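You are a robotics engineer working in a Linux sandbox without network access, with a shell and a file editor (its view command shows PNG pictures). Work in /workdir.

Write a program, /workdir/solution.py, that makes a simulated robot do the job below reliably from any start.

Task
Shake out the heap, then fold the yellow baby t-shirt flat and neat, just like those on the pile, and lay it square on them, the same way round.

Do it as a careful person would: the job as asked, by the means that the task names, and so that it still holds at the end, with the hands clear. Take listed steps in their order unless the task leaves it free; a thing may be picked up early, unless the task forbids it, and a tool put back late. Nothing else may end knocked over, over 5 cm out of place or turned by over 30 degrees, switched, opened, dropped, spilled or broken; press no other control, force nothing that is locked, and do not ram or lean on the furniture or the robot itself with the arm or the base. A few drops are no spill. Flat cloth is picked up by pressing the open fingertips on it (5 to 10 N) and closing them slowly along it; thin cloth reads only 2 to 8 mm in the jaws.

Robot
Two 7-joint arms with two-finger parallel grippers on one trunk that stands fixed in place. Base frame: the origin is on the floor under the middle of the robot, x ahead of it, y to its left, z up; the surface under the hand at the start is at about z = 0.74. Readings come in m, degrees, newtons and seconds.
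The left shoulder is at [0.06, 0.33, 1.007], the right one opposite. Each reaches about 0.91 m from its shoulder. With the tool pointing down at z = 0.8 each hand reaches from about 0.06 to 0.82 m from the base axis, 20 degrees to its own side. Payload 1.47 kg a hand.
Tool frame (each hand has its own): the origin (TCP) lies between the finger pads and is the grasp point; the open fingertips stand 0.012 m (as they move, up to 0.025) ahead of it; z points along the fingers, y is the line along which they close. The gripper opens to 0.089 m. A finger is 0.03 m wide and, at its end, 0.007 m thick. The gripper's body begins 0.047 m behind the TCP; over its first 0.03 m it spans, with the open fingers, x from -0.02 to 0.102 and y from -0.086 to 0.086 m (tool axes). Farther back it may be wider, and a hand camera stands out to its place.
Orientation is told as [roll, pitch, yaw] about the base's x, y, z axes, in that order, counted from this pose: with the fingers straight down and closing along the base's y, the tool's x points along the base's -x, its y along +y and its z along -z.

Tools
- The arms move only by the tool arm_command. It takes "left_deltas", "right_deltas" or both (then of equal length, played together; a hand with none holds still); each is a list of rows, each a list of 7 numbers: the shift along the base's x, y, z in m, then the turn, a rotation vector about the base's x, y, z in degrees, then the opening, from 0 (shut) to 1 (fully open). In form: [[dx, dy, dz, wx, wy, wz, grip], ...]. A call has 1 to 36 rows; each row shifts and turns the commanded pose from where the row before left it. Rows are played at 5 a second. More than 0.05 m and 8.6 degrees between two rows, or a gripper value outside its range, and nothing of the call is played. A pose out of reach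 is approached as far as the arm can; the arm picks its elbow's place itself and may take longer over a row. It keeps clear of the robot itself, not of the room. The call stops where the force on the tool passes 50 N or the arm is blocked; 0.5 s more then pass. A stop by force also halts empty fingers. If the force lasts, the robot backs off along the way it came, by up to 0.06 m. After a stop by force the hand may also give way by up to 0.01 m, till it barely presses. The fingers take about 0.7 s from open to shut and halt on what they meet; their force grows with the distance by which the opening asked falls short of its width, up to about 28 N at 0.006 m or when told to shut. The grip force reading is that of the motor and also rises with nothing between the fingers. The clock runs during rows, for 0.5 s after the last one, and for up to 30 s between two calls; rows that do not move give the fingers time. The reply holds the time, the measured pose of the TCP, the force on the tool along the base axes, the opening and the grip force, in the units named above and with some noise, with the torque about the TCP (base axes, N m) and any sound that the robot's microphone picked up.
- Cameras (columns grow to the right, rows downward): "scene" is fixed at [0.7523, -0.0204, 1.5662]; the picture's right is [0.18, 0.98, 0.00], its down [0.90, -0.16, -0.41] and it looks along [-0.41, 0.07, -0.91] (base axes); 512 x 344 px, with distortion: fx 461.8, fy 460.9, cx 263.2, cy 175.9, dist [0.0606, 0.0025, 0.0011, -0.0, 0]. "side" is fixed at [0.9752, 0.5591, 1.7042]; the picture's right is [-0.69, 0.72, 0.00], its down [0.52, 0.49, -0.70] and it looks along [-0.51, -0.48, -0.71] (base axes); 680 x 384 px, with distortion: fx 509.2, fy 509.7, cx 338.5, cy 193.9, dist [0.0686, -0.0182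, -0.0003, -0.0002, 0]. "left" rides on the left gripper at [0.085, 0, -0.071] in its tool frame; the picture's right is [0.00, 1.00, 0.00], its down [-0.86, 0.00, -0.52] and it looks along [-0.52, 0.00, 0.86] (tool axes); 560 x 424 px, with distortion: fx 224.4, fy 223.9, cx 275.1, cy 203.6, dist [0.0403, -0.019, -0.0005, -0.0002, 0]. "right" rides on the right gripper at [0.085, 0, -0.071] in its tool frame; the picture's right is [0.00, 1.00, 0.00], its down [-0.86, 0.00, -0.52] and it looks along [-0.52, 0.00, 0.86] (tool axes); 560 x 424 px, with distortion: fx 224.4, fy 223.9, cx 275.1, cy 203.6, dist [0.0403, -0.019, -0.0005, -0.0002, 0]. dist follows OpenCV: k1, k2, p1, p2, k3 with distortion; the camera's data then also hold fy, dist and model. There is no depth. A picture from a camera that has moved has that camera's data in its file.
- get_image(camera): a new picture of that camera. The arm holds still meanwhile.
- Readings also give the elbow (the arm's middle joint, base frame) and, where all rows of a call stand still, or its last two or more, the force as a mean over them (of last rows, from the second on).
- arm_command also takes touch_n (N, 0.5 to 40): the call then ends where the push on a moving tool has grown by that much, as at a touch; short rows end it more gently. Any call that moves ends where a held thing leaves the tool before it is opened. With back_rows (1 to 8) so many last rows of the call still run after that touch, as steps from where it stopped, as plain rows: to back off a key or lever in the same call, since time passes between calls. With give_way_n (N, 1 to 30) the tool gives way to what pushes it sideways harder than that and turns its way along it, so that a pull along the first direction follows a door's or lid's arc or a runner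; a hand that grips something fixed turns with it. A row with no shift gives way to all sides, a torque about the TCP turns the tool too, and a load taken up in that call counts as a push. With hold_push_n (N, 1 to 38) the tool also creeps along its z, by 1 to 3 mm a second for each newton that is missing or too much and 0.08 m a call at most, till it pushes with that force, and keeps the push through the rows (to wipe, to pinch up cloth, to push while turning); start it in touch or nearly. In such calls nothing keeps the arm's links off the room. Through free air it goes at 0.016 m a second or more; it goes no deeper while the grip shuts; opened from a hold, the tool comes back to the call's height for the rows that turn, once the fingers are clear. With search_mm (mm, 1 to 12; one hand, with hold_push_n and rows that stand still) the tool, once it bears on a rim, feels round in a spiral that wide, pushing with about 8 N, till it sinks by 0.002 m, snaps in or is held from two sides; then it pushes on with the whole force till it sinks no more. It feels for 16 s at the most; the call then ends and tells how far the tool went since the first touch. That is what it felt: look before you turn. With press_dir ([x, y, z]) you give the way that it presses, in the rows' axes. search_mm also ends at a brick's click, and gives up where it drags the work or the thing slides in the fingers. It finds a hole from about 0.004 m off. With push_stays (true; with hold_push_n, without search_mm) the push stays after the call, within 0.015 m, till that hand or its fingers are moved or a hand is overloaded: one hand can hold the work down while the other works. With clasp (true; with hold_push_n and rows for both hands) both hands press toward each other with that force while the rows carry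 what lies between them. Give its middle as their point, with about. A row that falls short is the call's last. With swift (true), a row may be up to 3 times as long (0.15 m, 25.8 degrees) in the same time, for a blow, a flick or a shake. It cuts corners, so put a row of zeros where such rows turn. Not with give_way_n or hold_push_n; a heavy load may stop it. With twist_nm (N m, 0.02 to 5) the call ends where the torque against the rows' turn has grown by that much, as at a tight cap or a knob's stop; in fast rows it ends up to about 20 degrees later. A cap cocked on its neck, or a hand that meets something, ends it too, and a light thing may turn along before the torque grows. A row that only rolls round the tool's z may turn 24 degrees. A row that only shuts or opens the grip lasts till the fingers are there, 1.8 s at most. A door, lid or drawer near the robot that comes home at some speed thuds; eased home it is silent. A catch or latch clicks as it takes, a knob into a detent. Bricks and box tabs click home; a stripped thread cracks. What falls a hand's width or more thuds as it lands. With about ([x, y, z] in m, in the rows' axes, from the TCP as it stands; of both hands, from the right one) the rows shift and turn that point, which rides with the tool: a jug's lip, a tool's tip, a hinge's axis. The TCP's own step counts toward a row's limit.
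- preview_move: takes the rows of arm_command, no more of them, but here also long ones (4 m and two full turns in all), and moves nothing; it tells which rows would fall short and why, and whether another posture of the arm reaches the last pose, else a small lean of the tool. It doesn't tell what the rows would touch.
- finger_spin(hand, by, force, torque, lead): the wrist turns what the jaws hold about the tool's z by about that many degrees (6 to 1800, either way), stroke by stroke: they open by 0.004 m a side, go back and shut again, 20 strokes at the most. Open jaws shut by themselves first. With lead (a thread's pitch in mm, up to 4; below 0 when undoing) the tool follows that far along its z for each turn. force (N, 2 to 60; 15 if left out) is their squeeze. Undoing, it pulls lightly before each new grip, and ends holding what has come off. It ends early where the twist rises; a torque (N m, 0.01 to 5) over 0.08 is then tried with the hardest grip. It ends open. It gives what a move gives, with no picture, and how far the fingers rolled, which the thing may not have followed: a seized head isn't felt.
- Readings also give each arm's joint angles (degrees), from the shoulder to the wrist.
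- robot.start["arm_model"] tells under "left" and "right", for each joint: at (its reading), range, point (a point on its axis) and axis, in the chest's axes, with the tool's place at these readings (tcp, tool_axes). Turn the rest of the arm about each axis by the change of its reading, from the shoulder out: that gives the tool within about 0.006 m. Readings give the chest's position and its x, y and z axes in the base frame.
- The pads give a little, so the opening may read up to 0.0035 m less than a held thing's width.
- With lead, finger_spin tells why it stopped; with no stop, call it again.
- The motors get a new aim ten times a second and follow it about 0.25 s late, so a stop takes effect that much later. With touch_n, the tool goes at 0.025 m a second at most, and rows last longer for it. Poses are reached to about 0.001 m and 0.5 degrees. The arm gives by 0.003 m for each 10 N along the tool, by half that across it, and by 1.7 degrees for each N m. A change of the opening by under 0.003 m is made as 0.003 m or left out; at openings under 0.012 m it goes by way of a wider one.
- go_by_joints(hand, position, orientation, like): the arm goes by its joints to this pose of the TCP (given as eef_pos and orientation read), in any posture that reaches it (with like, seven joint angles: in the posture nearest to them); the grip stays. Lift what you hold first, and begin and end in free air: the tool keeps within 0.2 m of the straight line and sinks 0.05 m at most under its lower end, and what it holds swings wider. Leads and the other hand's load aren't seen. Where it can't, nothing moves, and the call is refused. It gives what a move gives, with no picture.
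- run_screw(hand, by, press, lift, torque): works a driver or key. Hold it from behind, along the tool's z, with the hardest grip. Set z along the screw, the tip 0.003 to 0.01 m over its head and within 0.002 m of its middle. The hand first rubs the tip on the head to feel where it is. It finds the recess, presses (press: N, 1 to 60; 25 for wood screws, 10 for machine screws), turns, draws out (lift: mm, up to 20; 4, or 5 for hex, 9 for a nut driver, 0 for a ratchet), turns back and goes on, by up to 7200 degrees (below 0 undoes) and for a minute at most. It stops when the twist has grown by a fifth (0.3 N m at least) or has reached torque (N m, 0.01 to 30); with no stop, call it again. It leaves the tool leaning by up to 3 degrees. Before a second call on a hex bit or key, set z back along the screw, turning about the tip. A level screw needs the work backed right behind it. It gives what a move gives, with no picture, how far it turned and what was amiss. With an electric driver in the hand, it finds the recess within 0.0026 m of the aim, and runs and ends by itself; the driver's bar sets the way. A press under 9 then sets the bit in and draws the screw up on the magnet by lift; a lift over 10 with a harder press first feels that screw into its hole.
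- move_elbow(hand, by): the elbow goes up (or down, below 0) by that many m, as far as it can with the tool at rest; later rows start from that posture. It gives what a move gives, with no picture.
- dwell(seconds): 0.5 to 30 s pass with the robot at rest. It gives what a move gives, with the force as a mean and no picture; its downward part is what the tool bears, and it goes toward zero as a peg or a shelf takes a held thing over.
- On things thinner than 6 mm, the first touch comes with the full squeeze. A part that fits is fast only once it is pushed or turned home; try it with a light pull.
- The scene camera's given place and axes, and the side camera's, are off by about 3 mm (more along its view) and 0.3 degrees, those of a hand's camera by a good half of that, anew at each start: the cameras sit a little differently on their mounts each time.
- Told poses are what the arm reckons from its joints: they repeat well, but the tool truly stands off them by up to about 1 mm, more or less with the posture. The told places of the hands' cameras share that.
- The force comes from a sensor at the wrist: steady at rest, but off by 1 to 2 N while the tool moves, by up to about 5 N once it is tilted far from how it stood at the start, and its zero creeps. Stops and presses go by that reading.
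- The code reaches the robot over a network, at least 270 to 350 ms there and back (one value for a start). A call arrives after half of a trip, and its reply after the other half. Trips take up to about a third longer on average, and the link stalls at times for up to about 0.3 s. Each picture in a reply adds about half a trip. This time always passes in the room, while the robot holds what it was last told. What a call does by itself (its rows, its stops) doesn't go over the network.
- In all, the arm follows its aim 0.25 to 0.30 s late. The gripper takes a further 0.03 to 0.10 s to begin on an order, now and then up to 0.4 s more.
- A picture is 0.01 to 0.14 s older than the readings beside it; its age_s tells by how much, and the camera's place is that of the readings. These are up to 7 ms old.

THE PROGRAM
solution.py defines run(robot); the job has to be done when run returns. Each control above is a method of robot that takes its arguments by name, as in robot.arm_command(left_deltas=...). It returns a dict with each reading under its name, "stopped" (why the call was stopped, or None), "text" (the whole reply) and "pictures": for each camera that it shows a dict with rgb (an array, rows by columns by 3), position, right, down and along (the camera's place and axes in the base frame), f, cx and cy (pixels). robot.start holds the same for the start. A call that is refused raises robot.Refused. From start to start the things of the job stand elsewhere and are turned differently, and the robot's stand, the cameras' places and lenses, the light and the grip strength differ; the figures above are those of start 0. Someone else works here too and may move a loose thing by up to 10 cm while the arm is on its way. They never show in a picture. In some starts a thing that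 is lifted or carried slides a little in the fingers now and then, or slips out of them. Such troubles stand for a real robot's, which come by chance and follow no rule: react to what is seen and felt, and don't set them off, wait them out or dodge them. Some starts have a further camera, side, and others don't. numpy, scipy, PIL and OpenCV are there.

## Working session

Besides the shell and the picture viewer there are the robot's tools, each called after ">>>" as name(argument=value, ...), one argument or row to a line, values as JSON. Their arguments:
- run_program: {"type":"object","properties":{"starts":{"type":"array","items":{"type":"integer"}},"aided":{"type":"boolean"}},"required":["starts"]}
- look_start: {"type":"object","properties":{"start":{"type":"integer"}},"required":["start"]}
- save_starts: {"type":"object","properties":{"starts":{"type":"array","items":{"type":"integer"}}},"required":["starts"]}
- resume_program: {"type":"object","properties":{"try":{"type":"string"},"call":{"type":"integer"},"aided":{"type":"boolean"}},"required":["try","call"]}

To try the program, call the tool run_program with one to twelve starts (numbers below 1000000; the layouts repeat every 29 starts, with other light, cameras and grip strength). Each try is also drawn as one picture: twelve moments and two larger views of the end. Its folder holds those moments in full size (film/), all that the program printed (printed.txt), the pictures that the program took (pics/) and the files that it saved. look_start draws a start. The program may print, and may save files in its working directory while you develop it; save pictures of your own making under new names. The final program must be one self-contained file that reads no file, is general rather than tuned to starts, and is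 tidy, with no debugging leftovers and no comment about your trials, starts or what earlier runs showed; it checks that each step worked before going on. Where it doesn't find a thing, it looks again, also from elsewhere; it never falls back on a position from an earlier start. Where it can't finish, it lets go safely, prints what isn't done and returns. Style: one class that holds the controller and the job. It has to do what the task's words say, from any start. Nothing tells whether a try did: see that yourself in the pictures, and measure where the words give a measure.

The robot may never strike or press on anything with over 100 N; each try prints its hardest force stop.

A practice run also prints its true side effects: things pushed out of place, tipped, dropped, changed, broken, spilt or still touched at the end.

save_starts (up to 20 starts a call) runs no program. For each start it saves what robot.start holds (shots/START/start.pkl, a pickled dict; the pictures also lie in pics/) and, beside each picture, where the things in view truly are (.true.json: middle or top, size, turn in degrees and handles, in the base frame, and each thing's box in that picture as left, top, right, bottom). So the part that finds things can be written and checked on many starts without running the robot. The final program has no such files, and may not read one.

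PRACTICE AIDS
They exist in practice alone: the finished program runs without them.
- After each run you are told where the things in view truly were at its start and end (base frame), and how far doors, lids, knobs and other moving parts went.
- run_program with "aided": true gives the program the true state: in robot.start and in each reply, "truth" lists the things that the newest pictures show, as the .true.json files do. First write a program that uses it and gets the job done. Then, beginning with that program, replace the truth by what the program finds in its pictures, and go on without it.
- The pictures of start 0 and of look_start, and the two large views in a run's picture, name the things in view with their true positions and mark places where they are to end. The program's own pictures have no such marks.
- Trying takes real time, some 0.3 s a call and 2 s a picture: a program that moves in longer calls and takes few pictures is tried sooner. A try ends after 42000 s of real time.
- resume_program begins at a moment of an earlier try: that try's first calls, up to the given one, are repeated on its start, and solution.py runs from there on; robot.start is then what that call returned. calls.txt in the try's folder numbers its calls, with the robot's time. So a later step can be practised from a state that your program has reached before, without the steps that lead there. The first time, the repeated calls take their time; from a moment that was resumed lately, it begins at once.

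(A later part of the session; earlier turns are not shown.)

View /workdir/viz/final_top2.jpg

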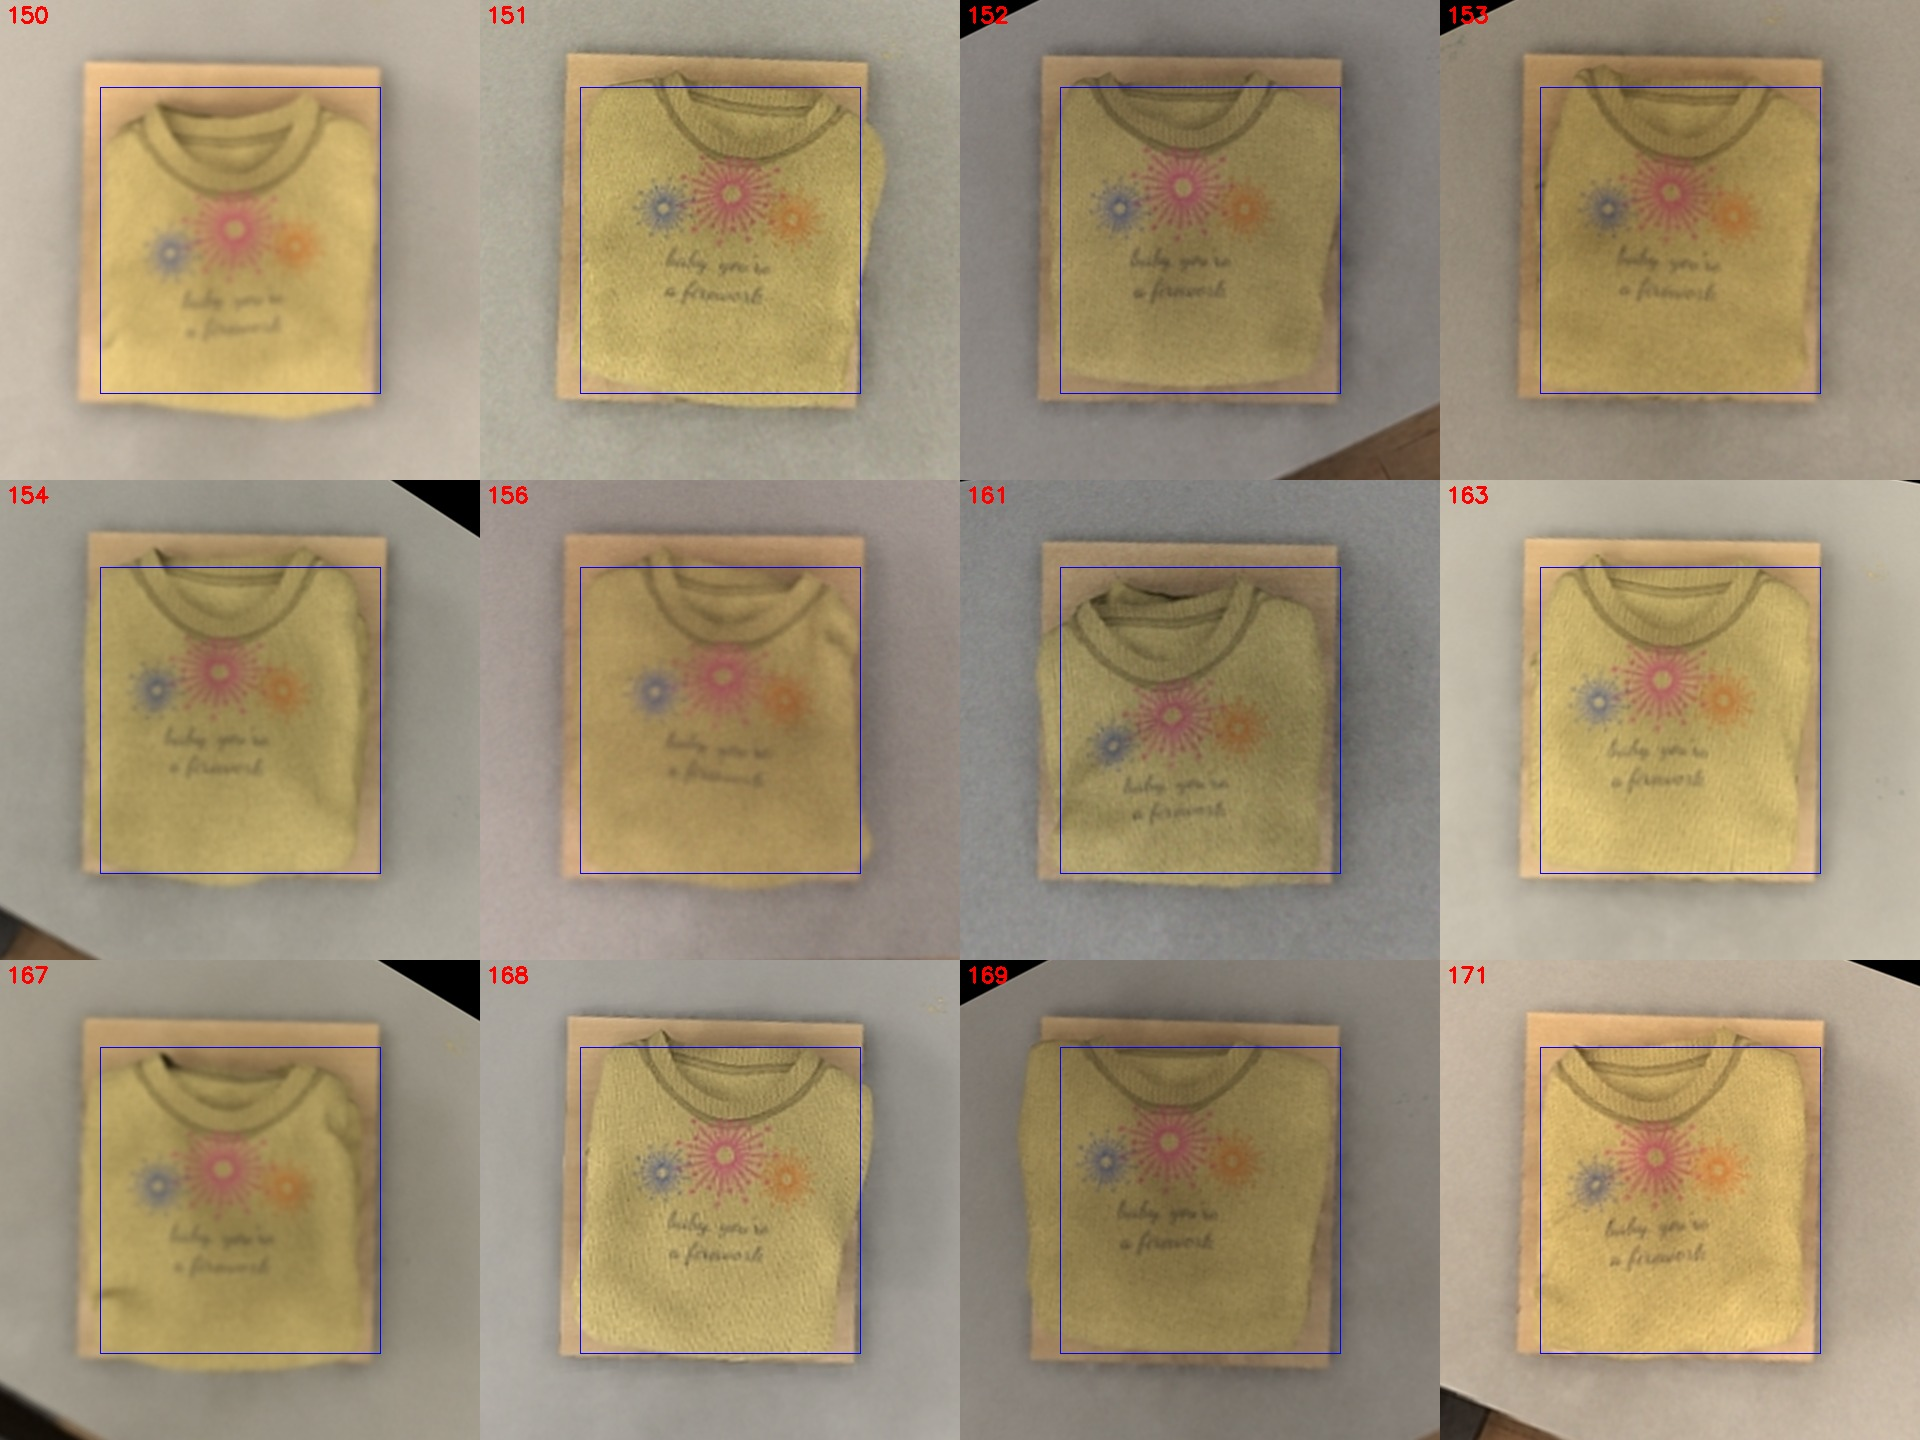

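View /workdir/viz/final_slant.jpg

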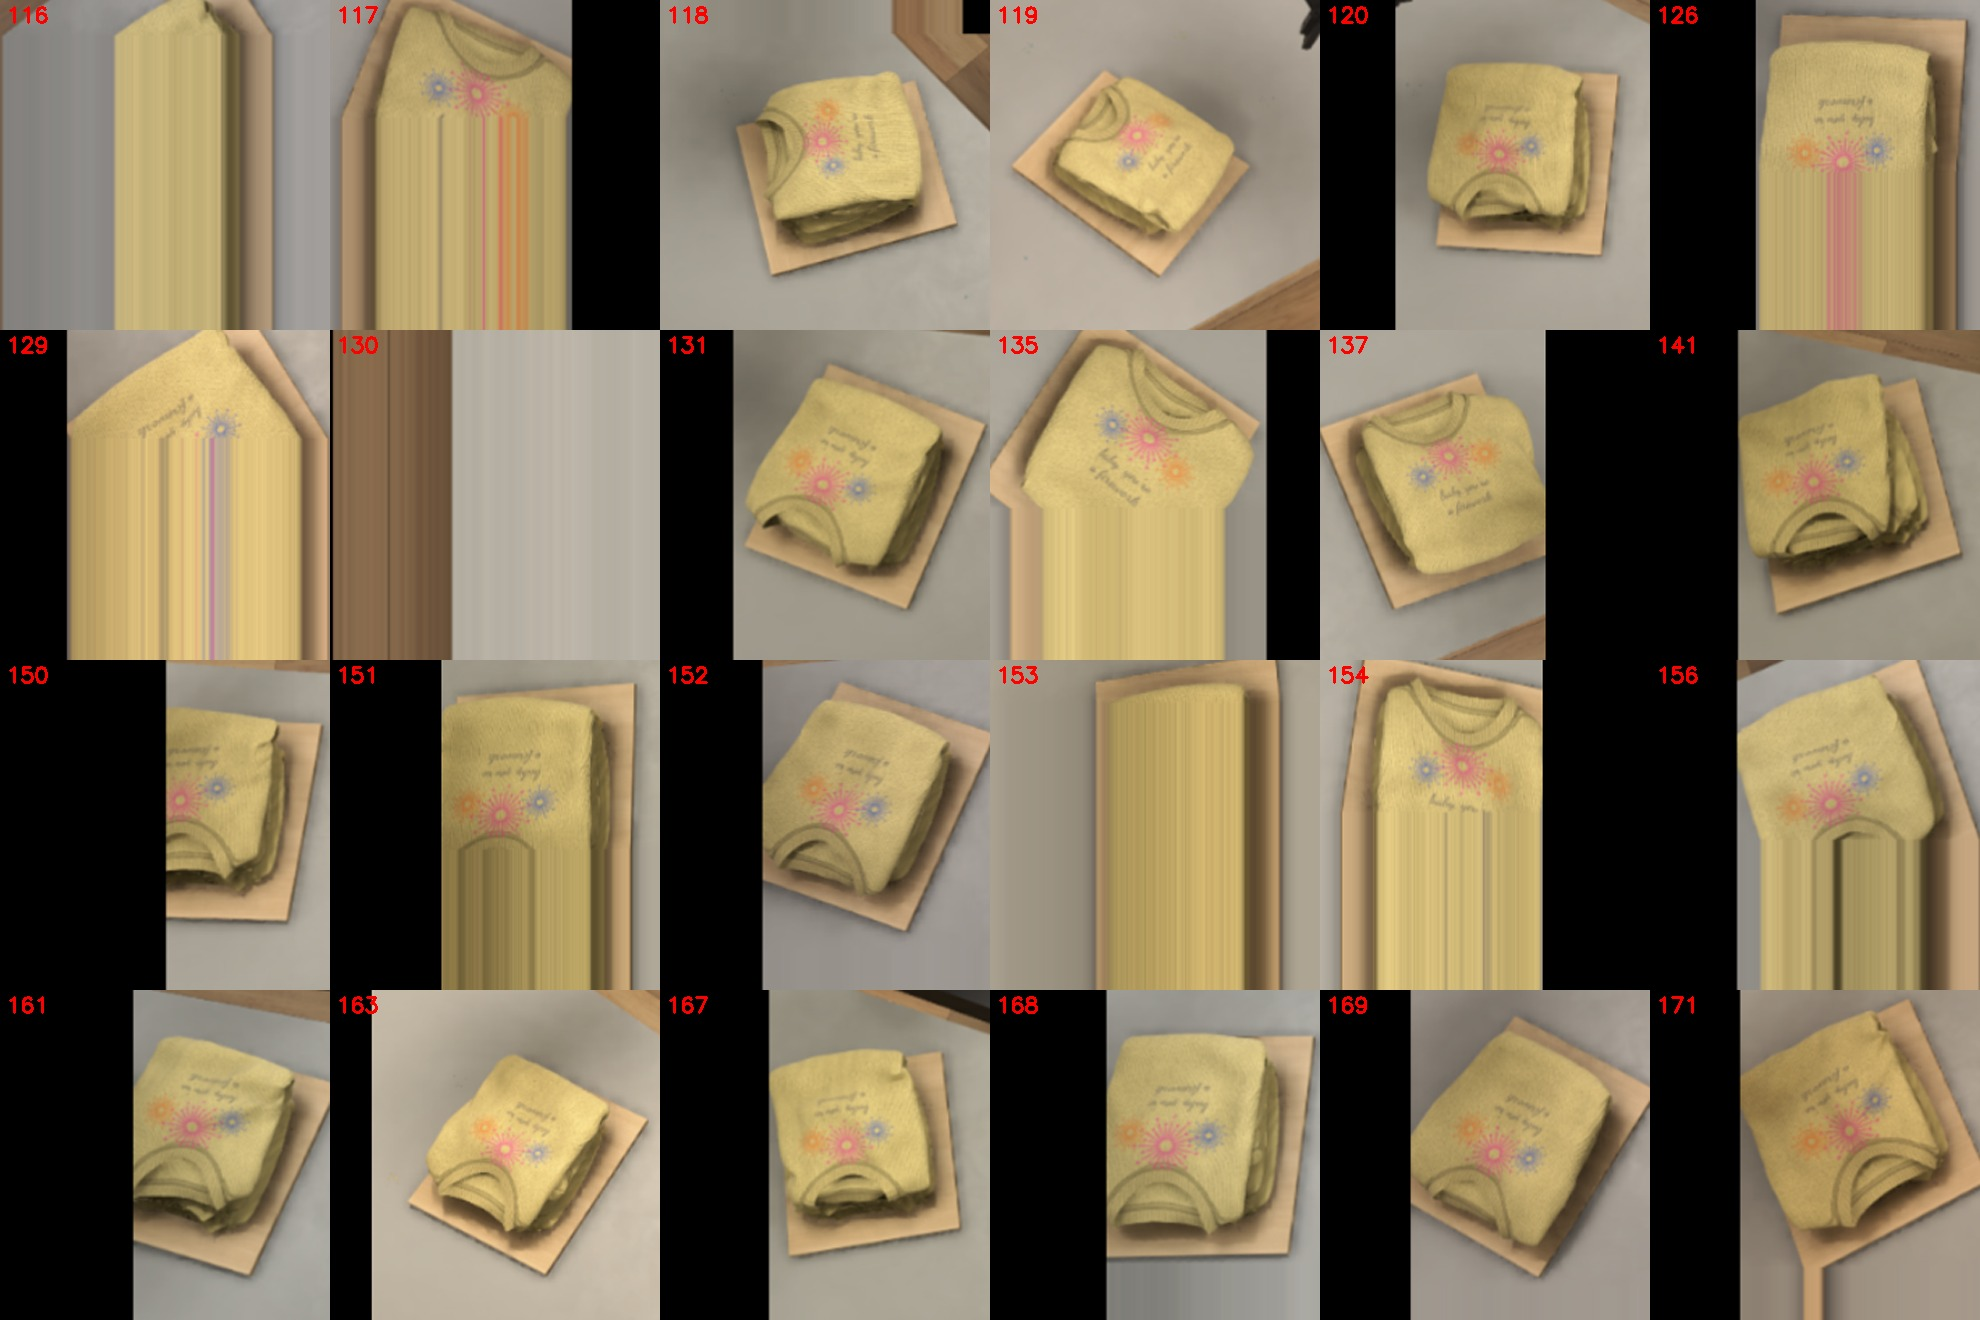

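View /workdir/runs/028_start154/film.png

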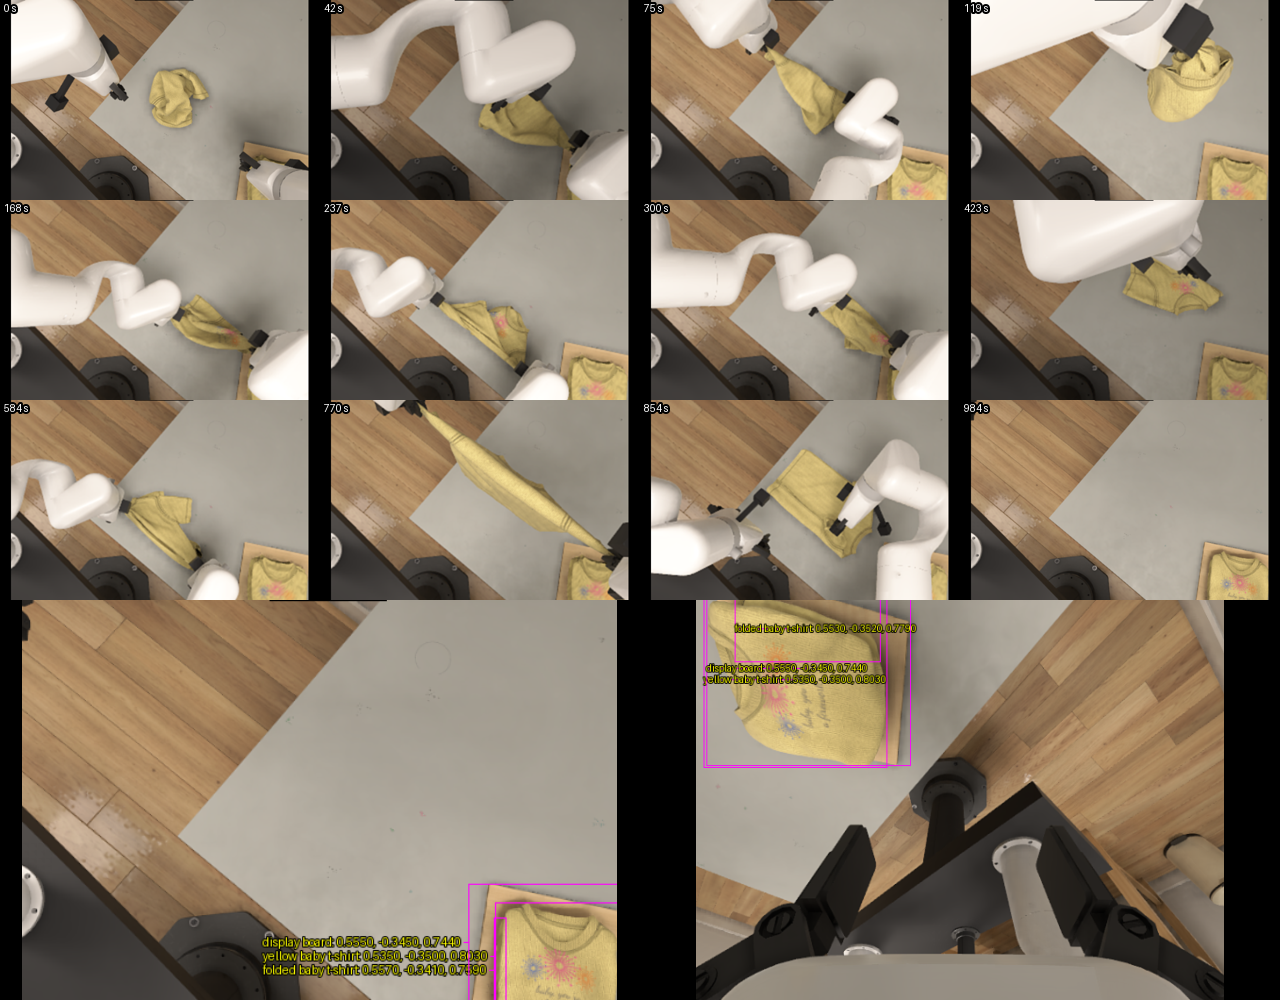

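```bash
cd /workdir; for d in runs/027_* runs/028_*; do cmp -s solution.py $d/solution.py && echo same || echo "differs $d"; done | sort | uniq -c; python3 -m py_compile solution.py && echo compiles; grep -nE '^(class|def|import|from) ' solution.py; grep -nE '\bopen\(|pickle|imwrite|imread|truth|verdict|print\(' solution.py; cat runs/027_*/printed.txt runs/028_*/printed.txt | sort | uniq -c
```

```text
     24 same
compiles
2:import contextlib
3:import itertools
5:import cv2
6:import numpy as np
7:from scipy import ndimage, optimize
8:from scipy.spatial.transform import Rotation
47:class ShirtFolder:
1118:def run(robot):
510:    def find_print(self, view, cloth):
536:        flowers = self.find_print(view, pile)
908:                print("Trying again:", mishap)
1080:        flowers = None if stack is None else self.find_print(view, stack)
1112:            print("Starting over:", flaw)
1115:        print("The shirt lies folded on the pile." if flaw is None else f"Not done: {flaw}.")
     24 The shirt lies folded on the pile.
      2 Trying again: the arm was stopped: stopped in row 5 (right hand): the held thing left the tool; the commanded pose is now the measured one
      1 Trying again: the left hand holds no cloth
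```

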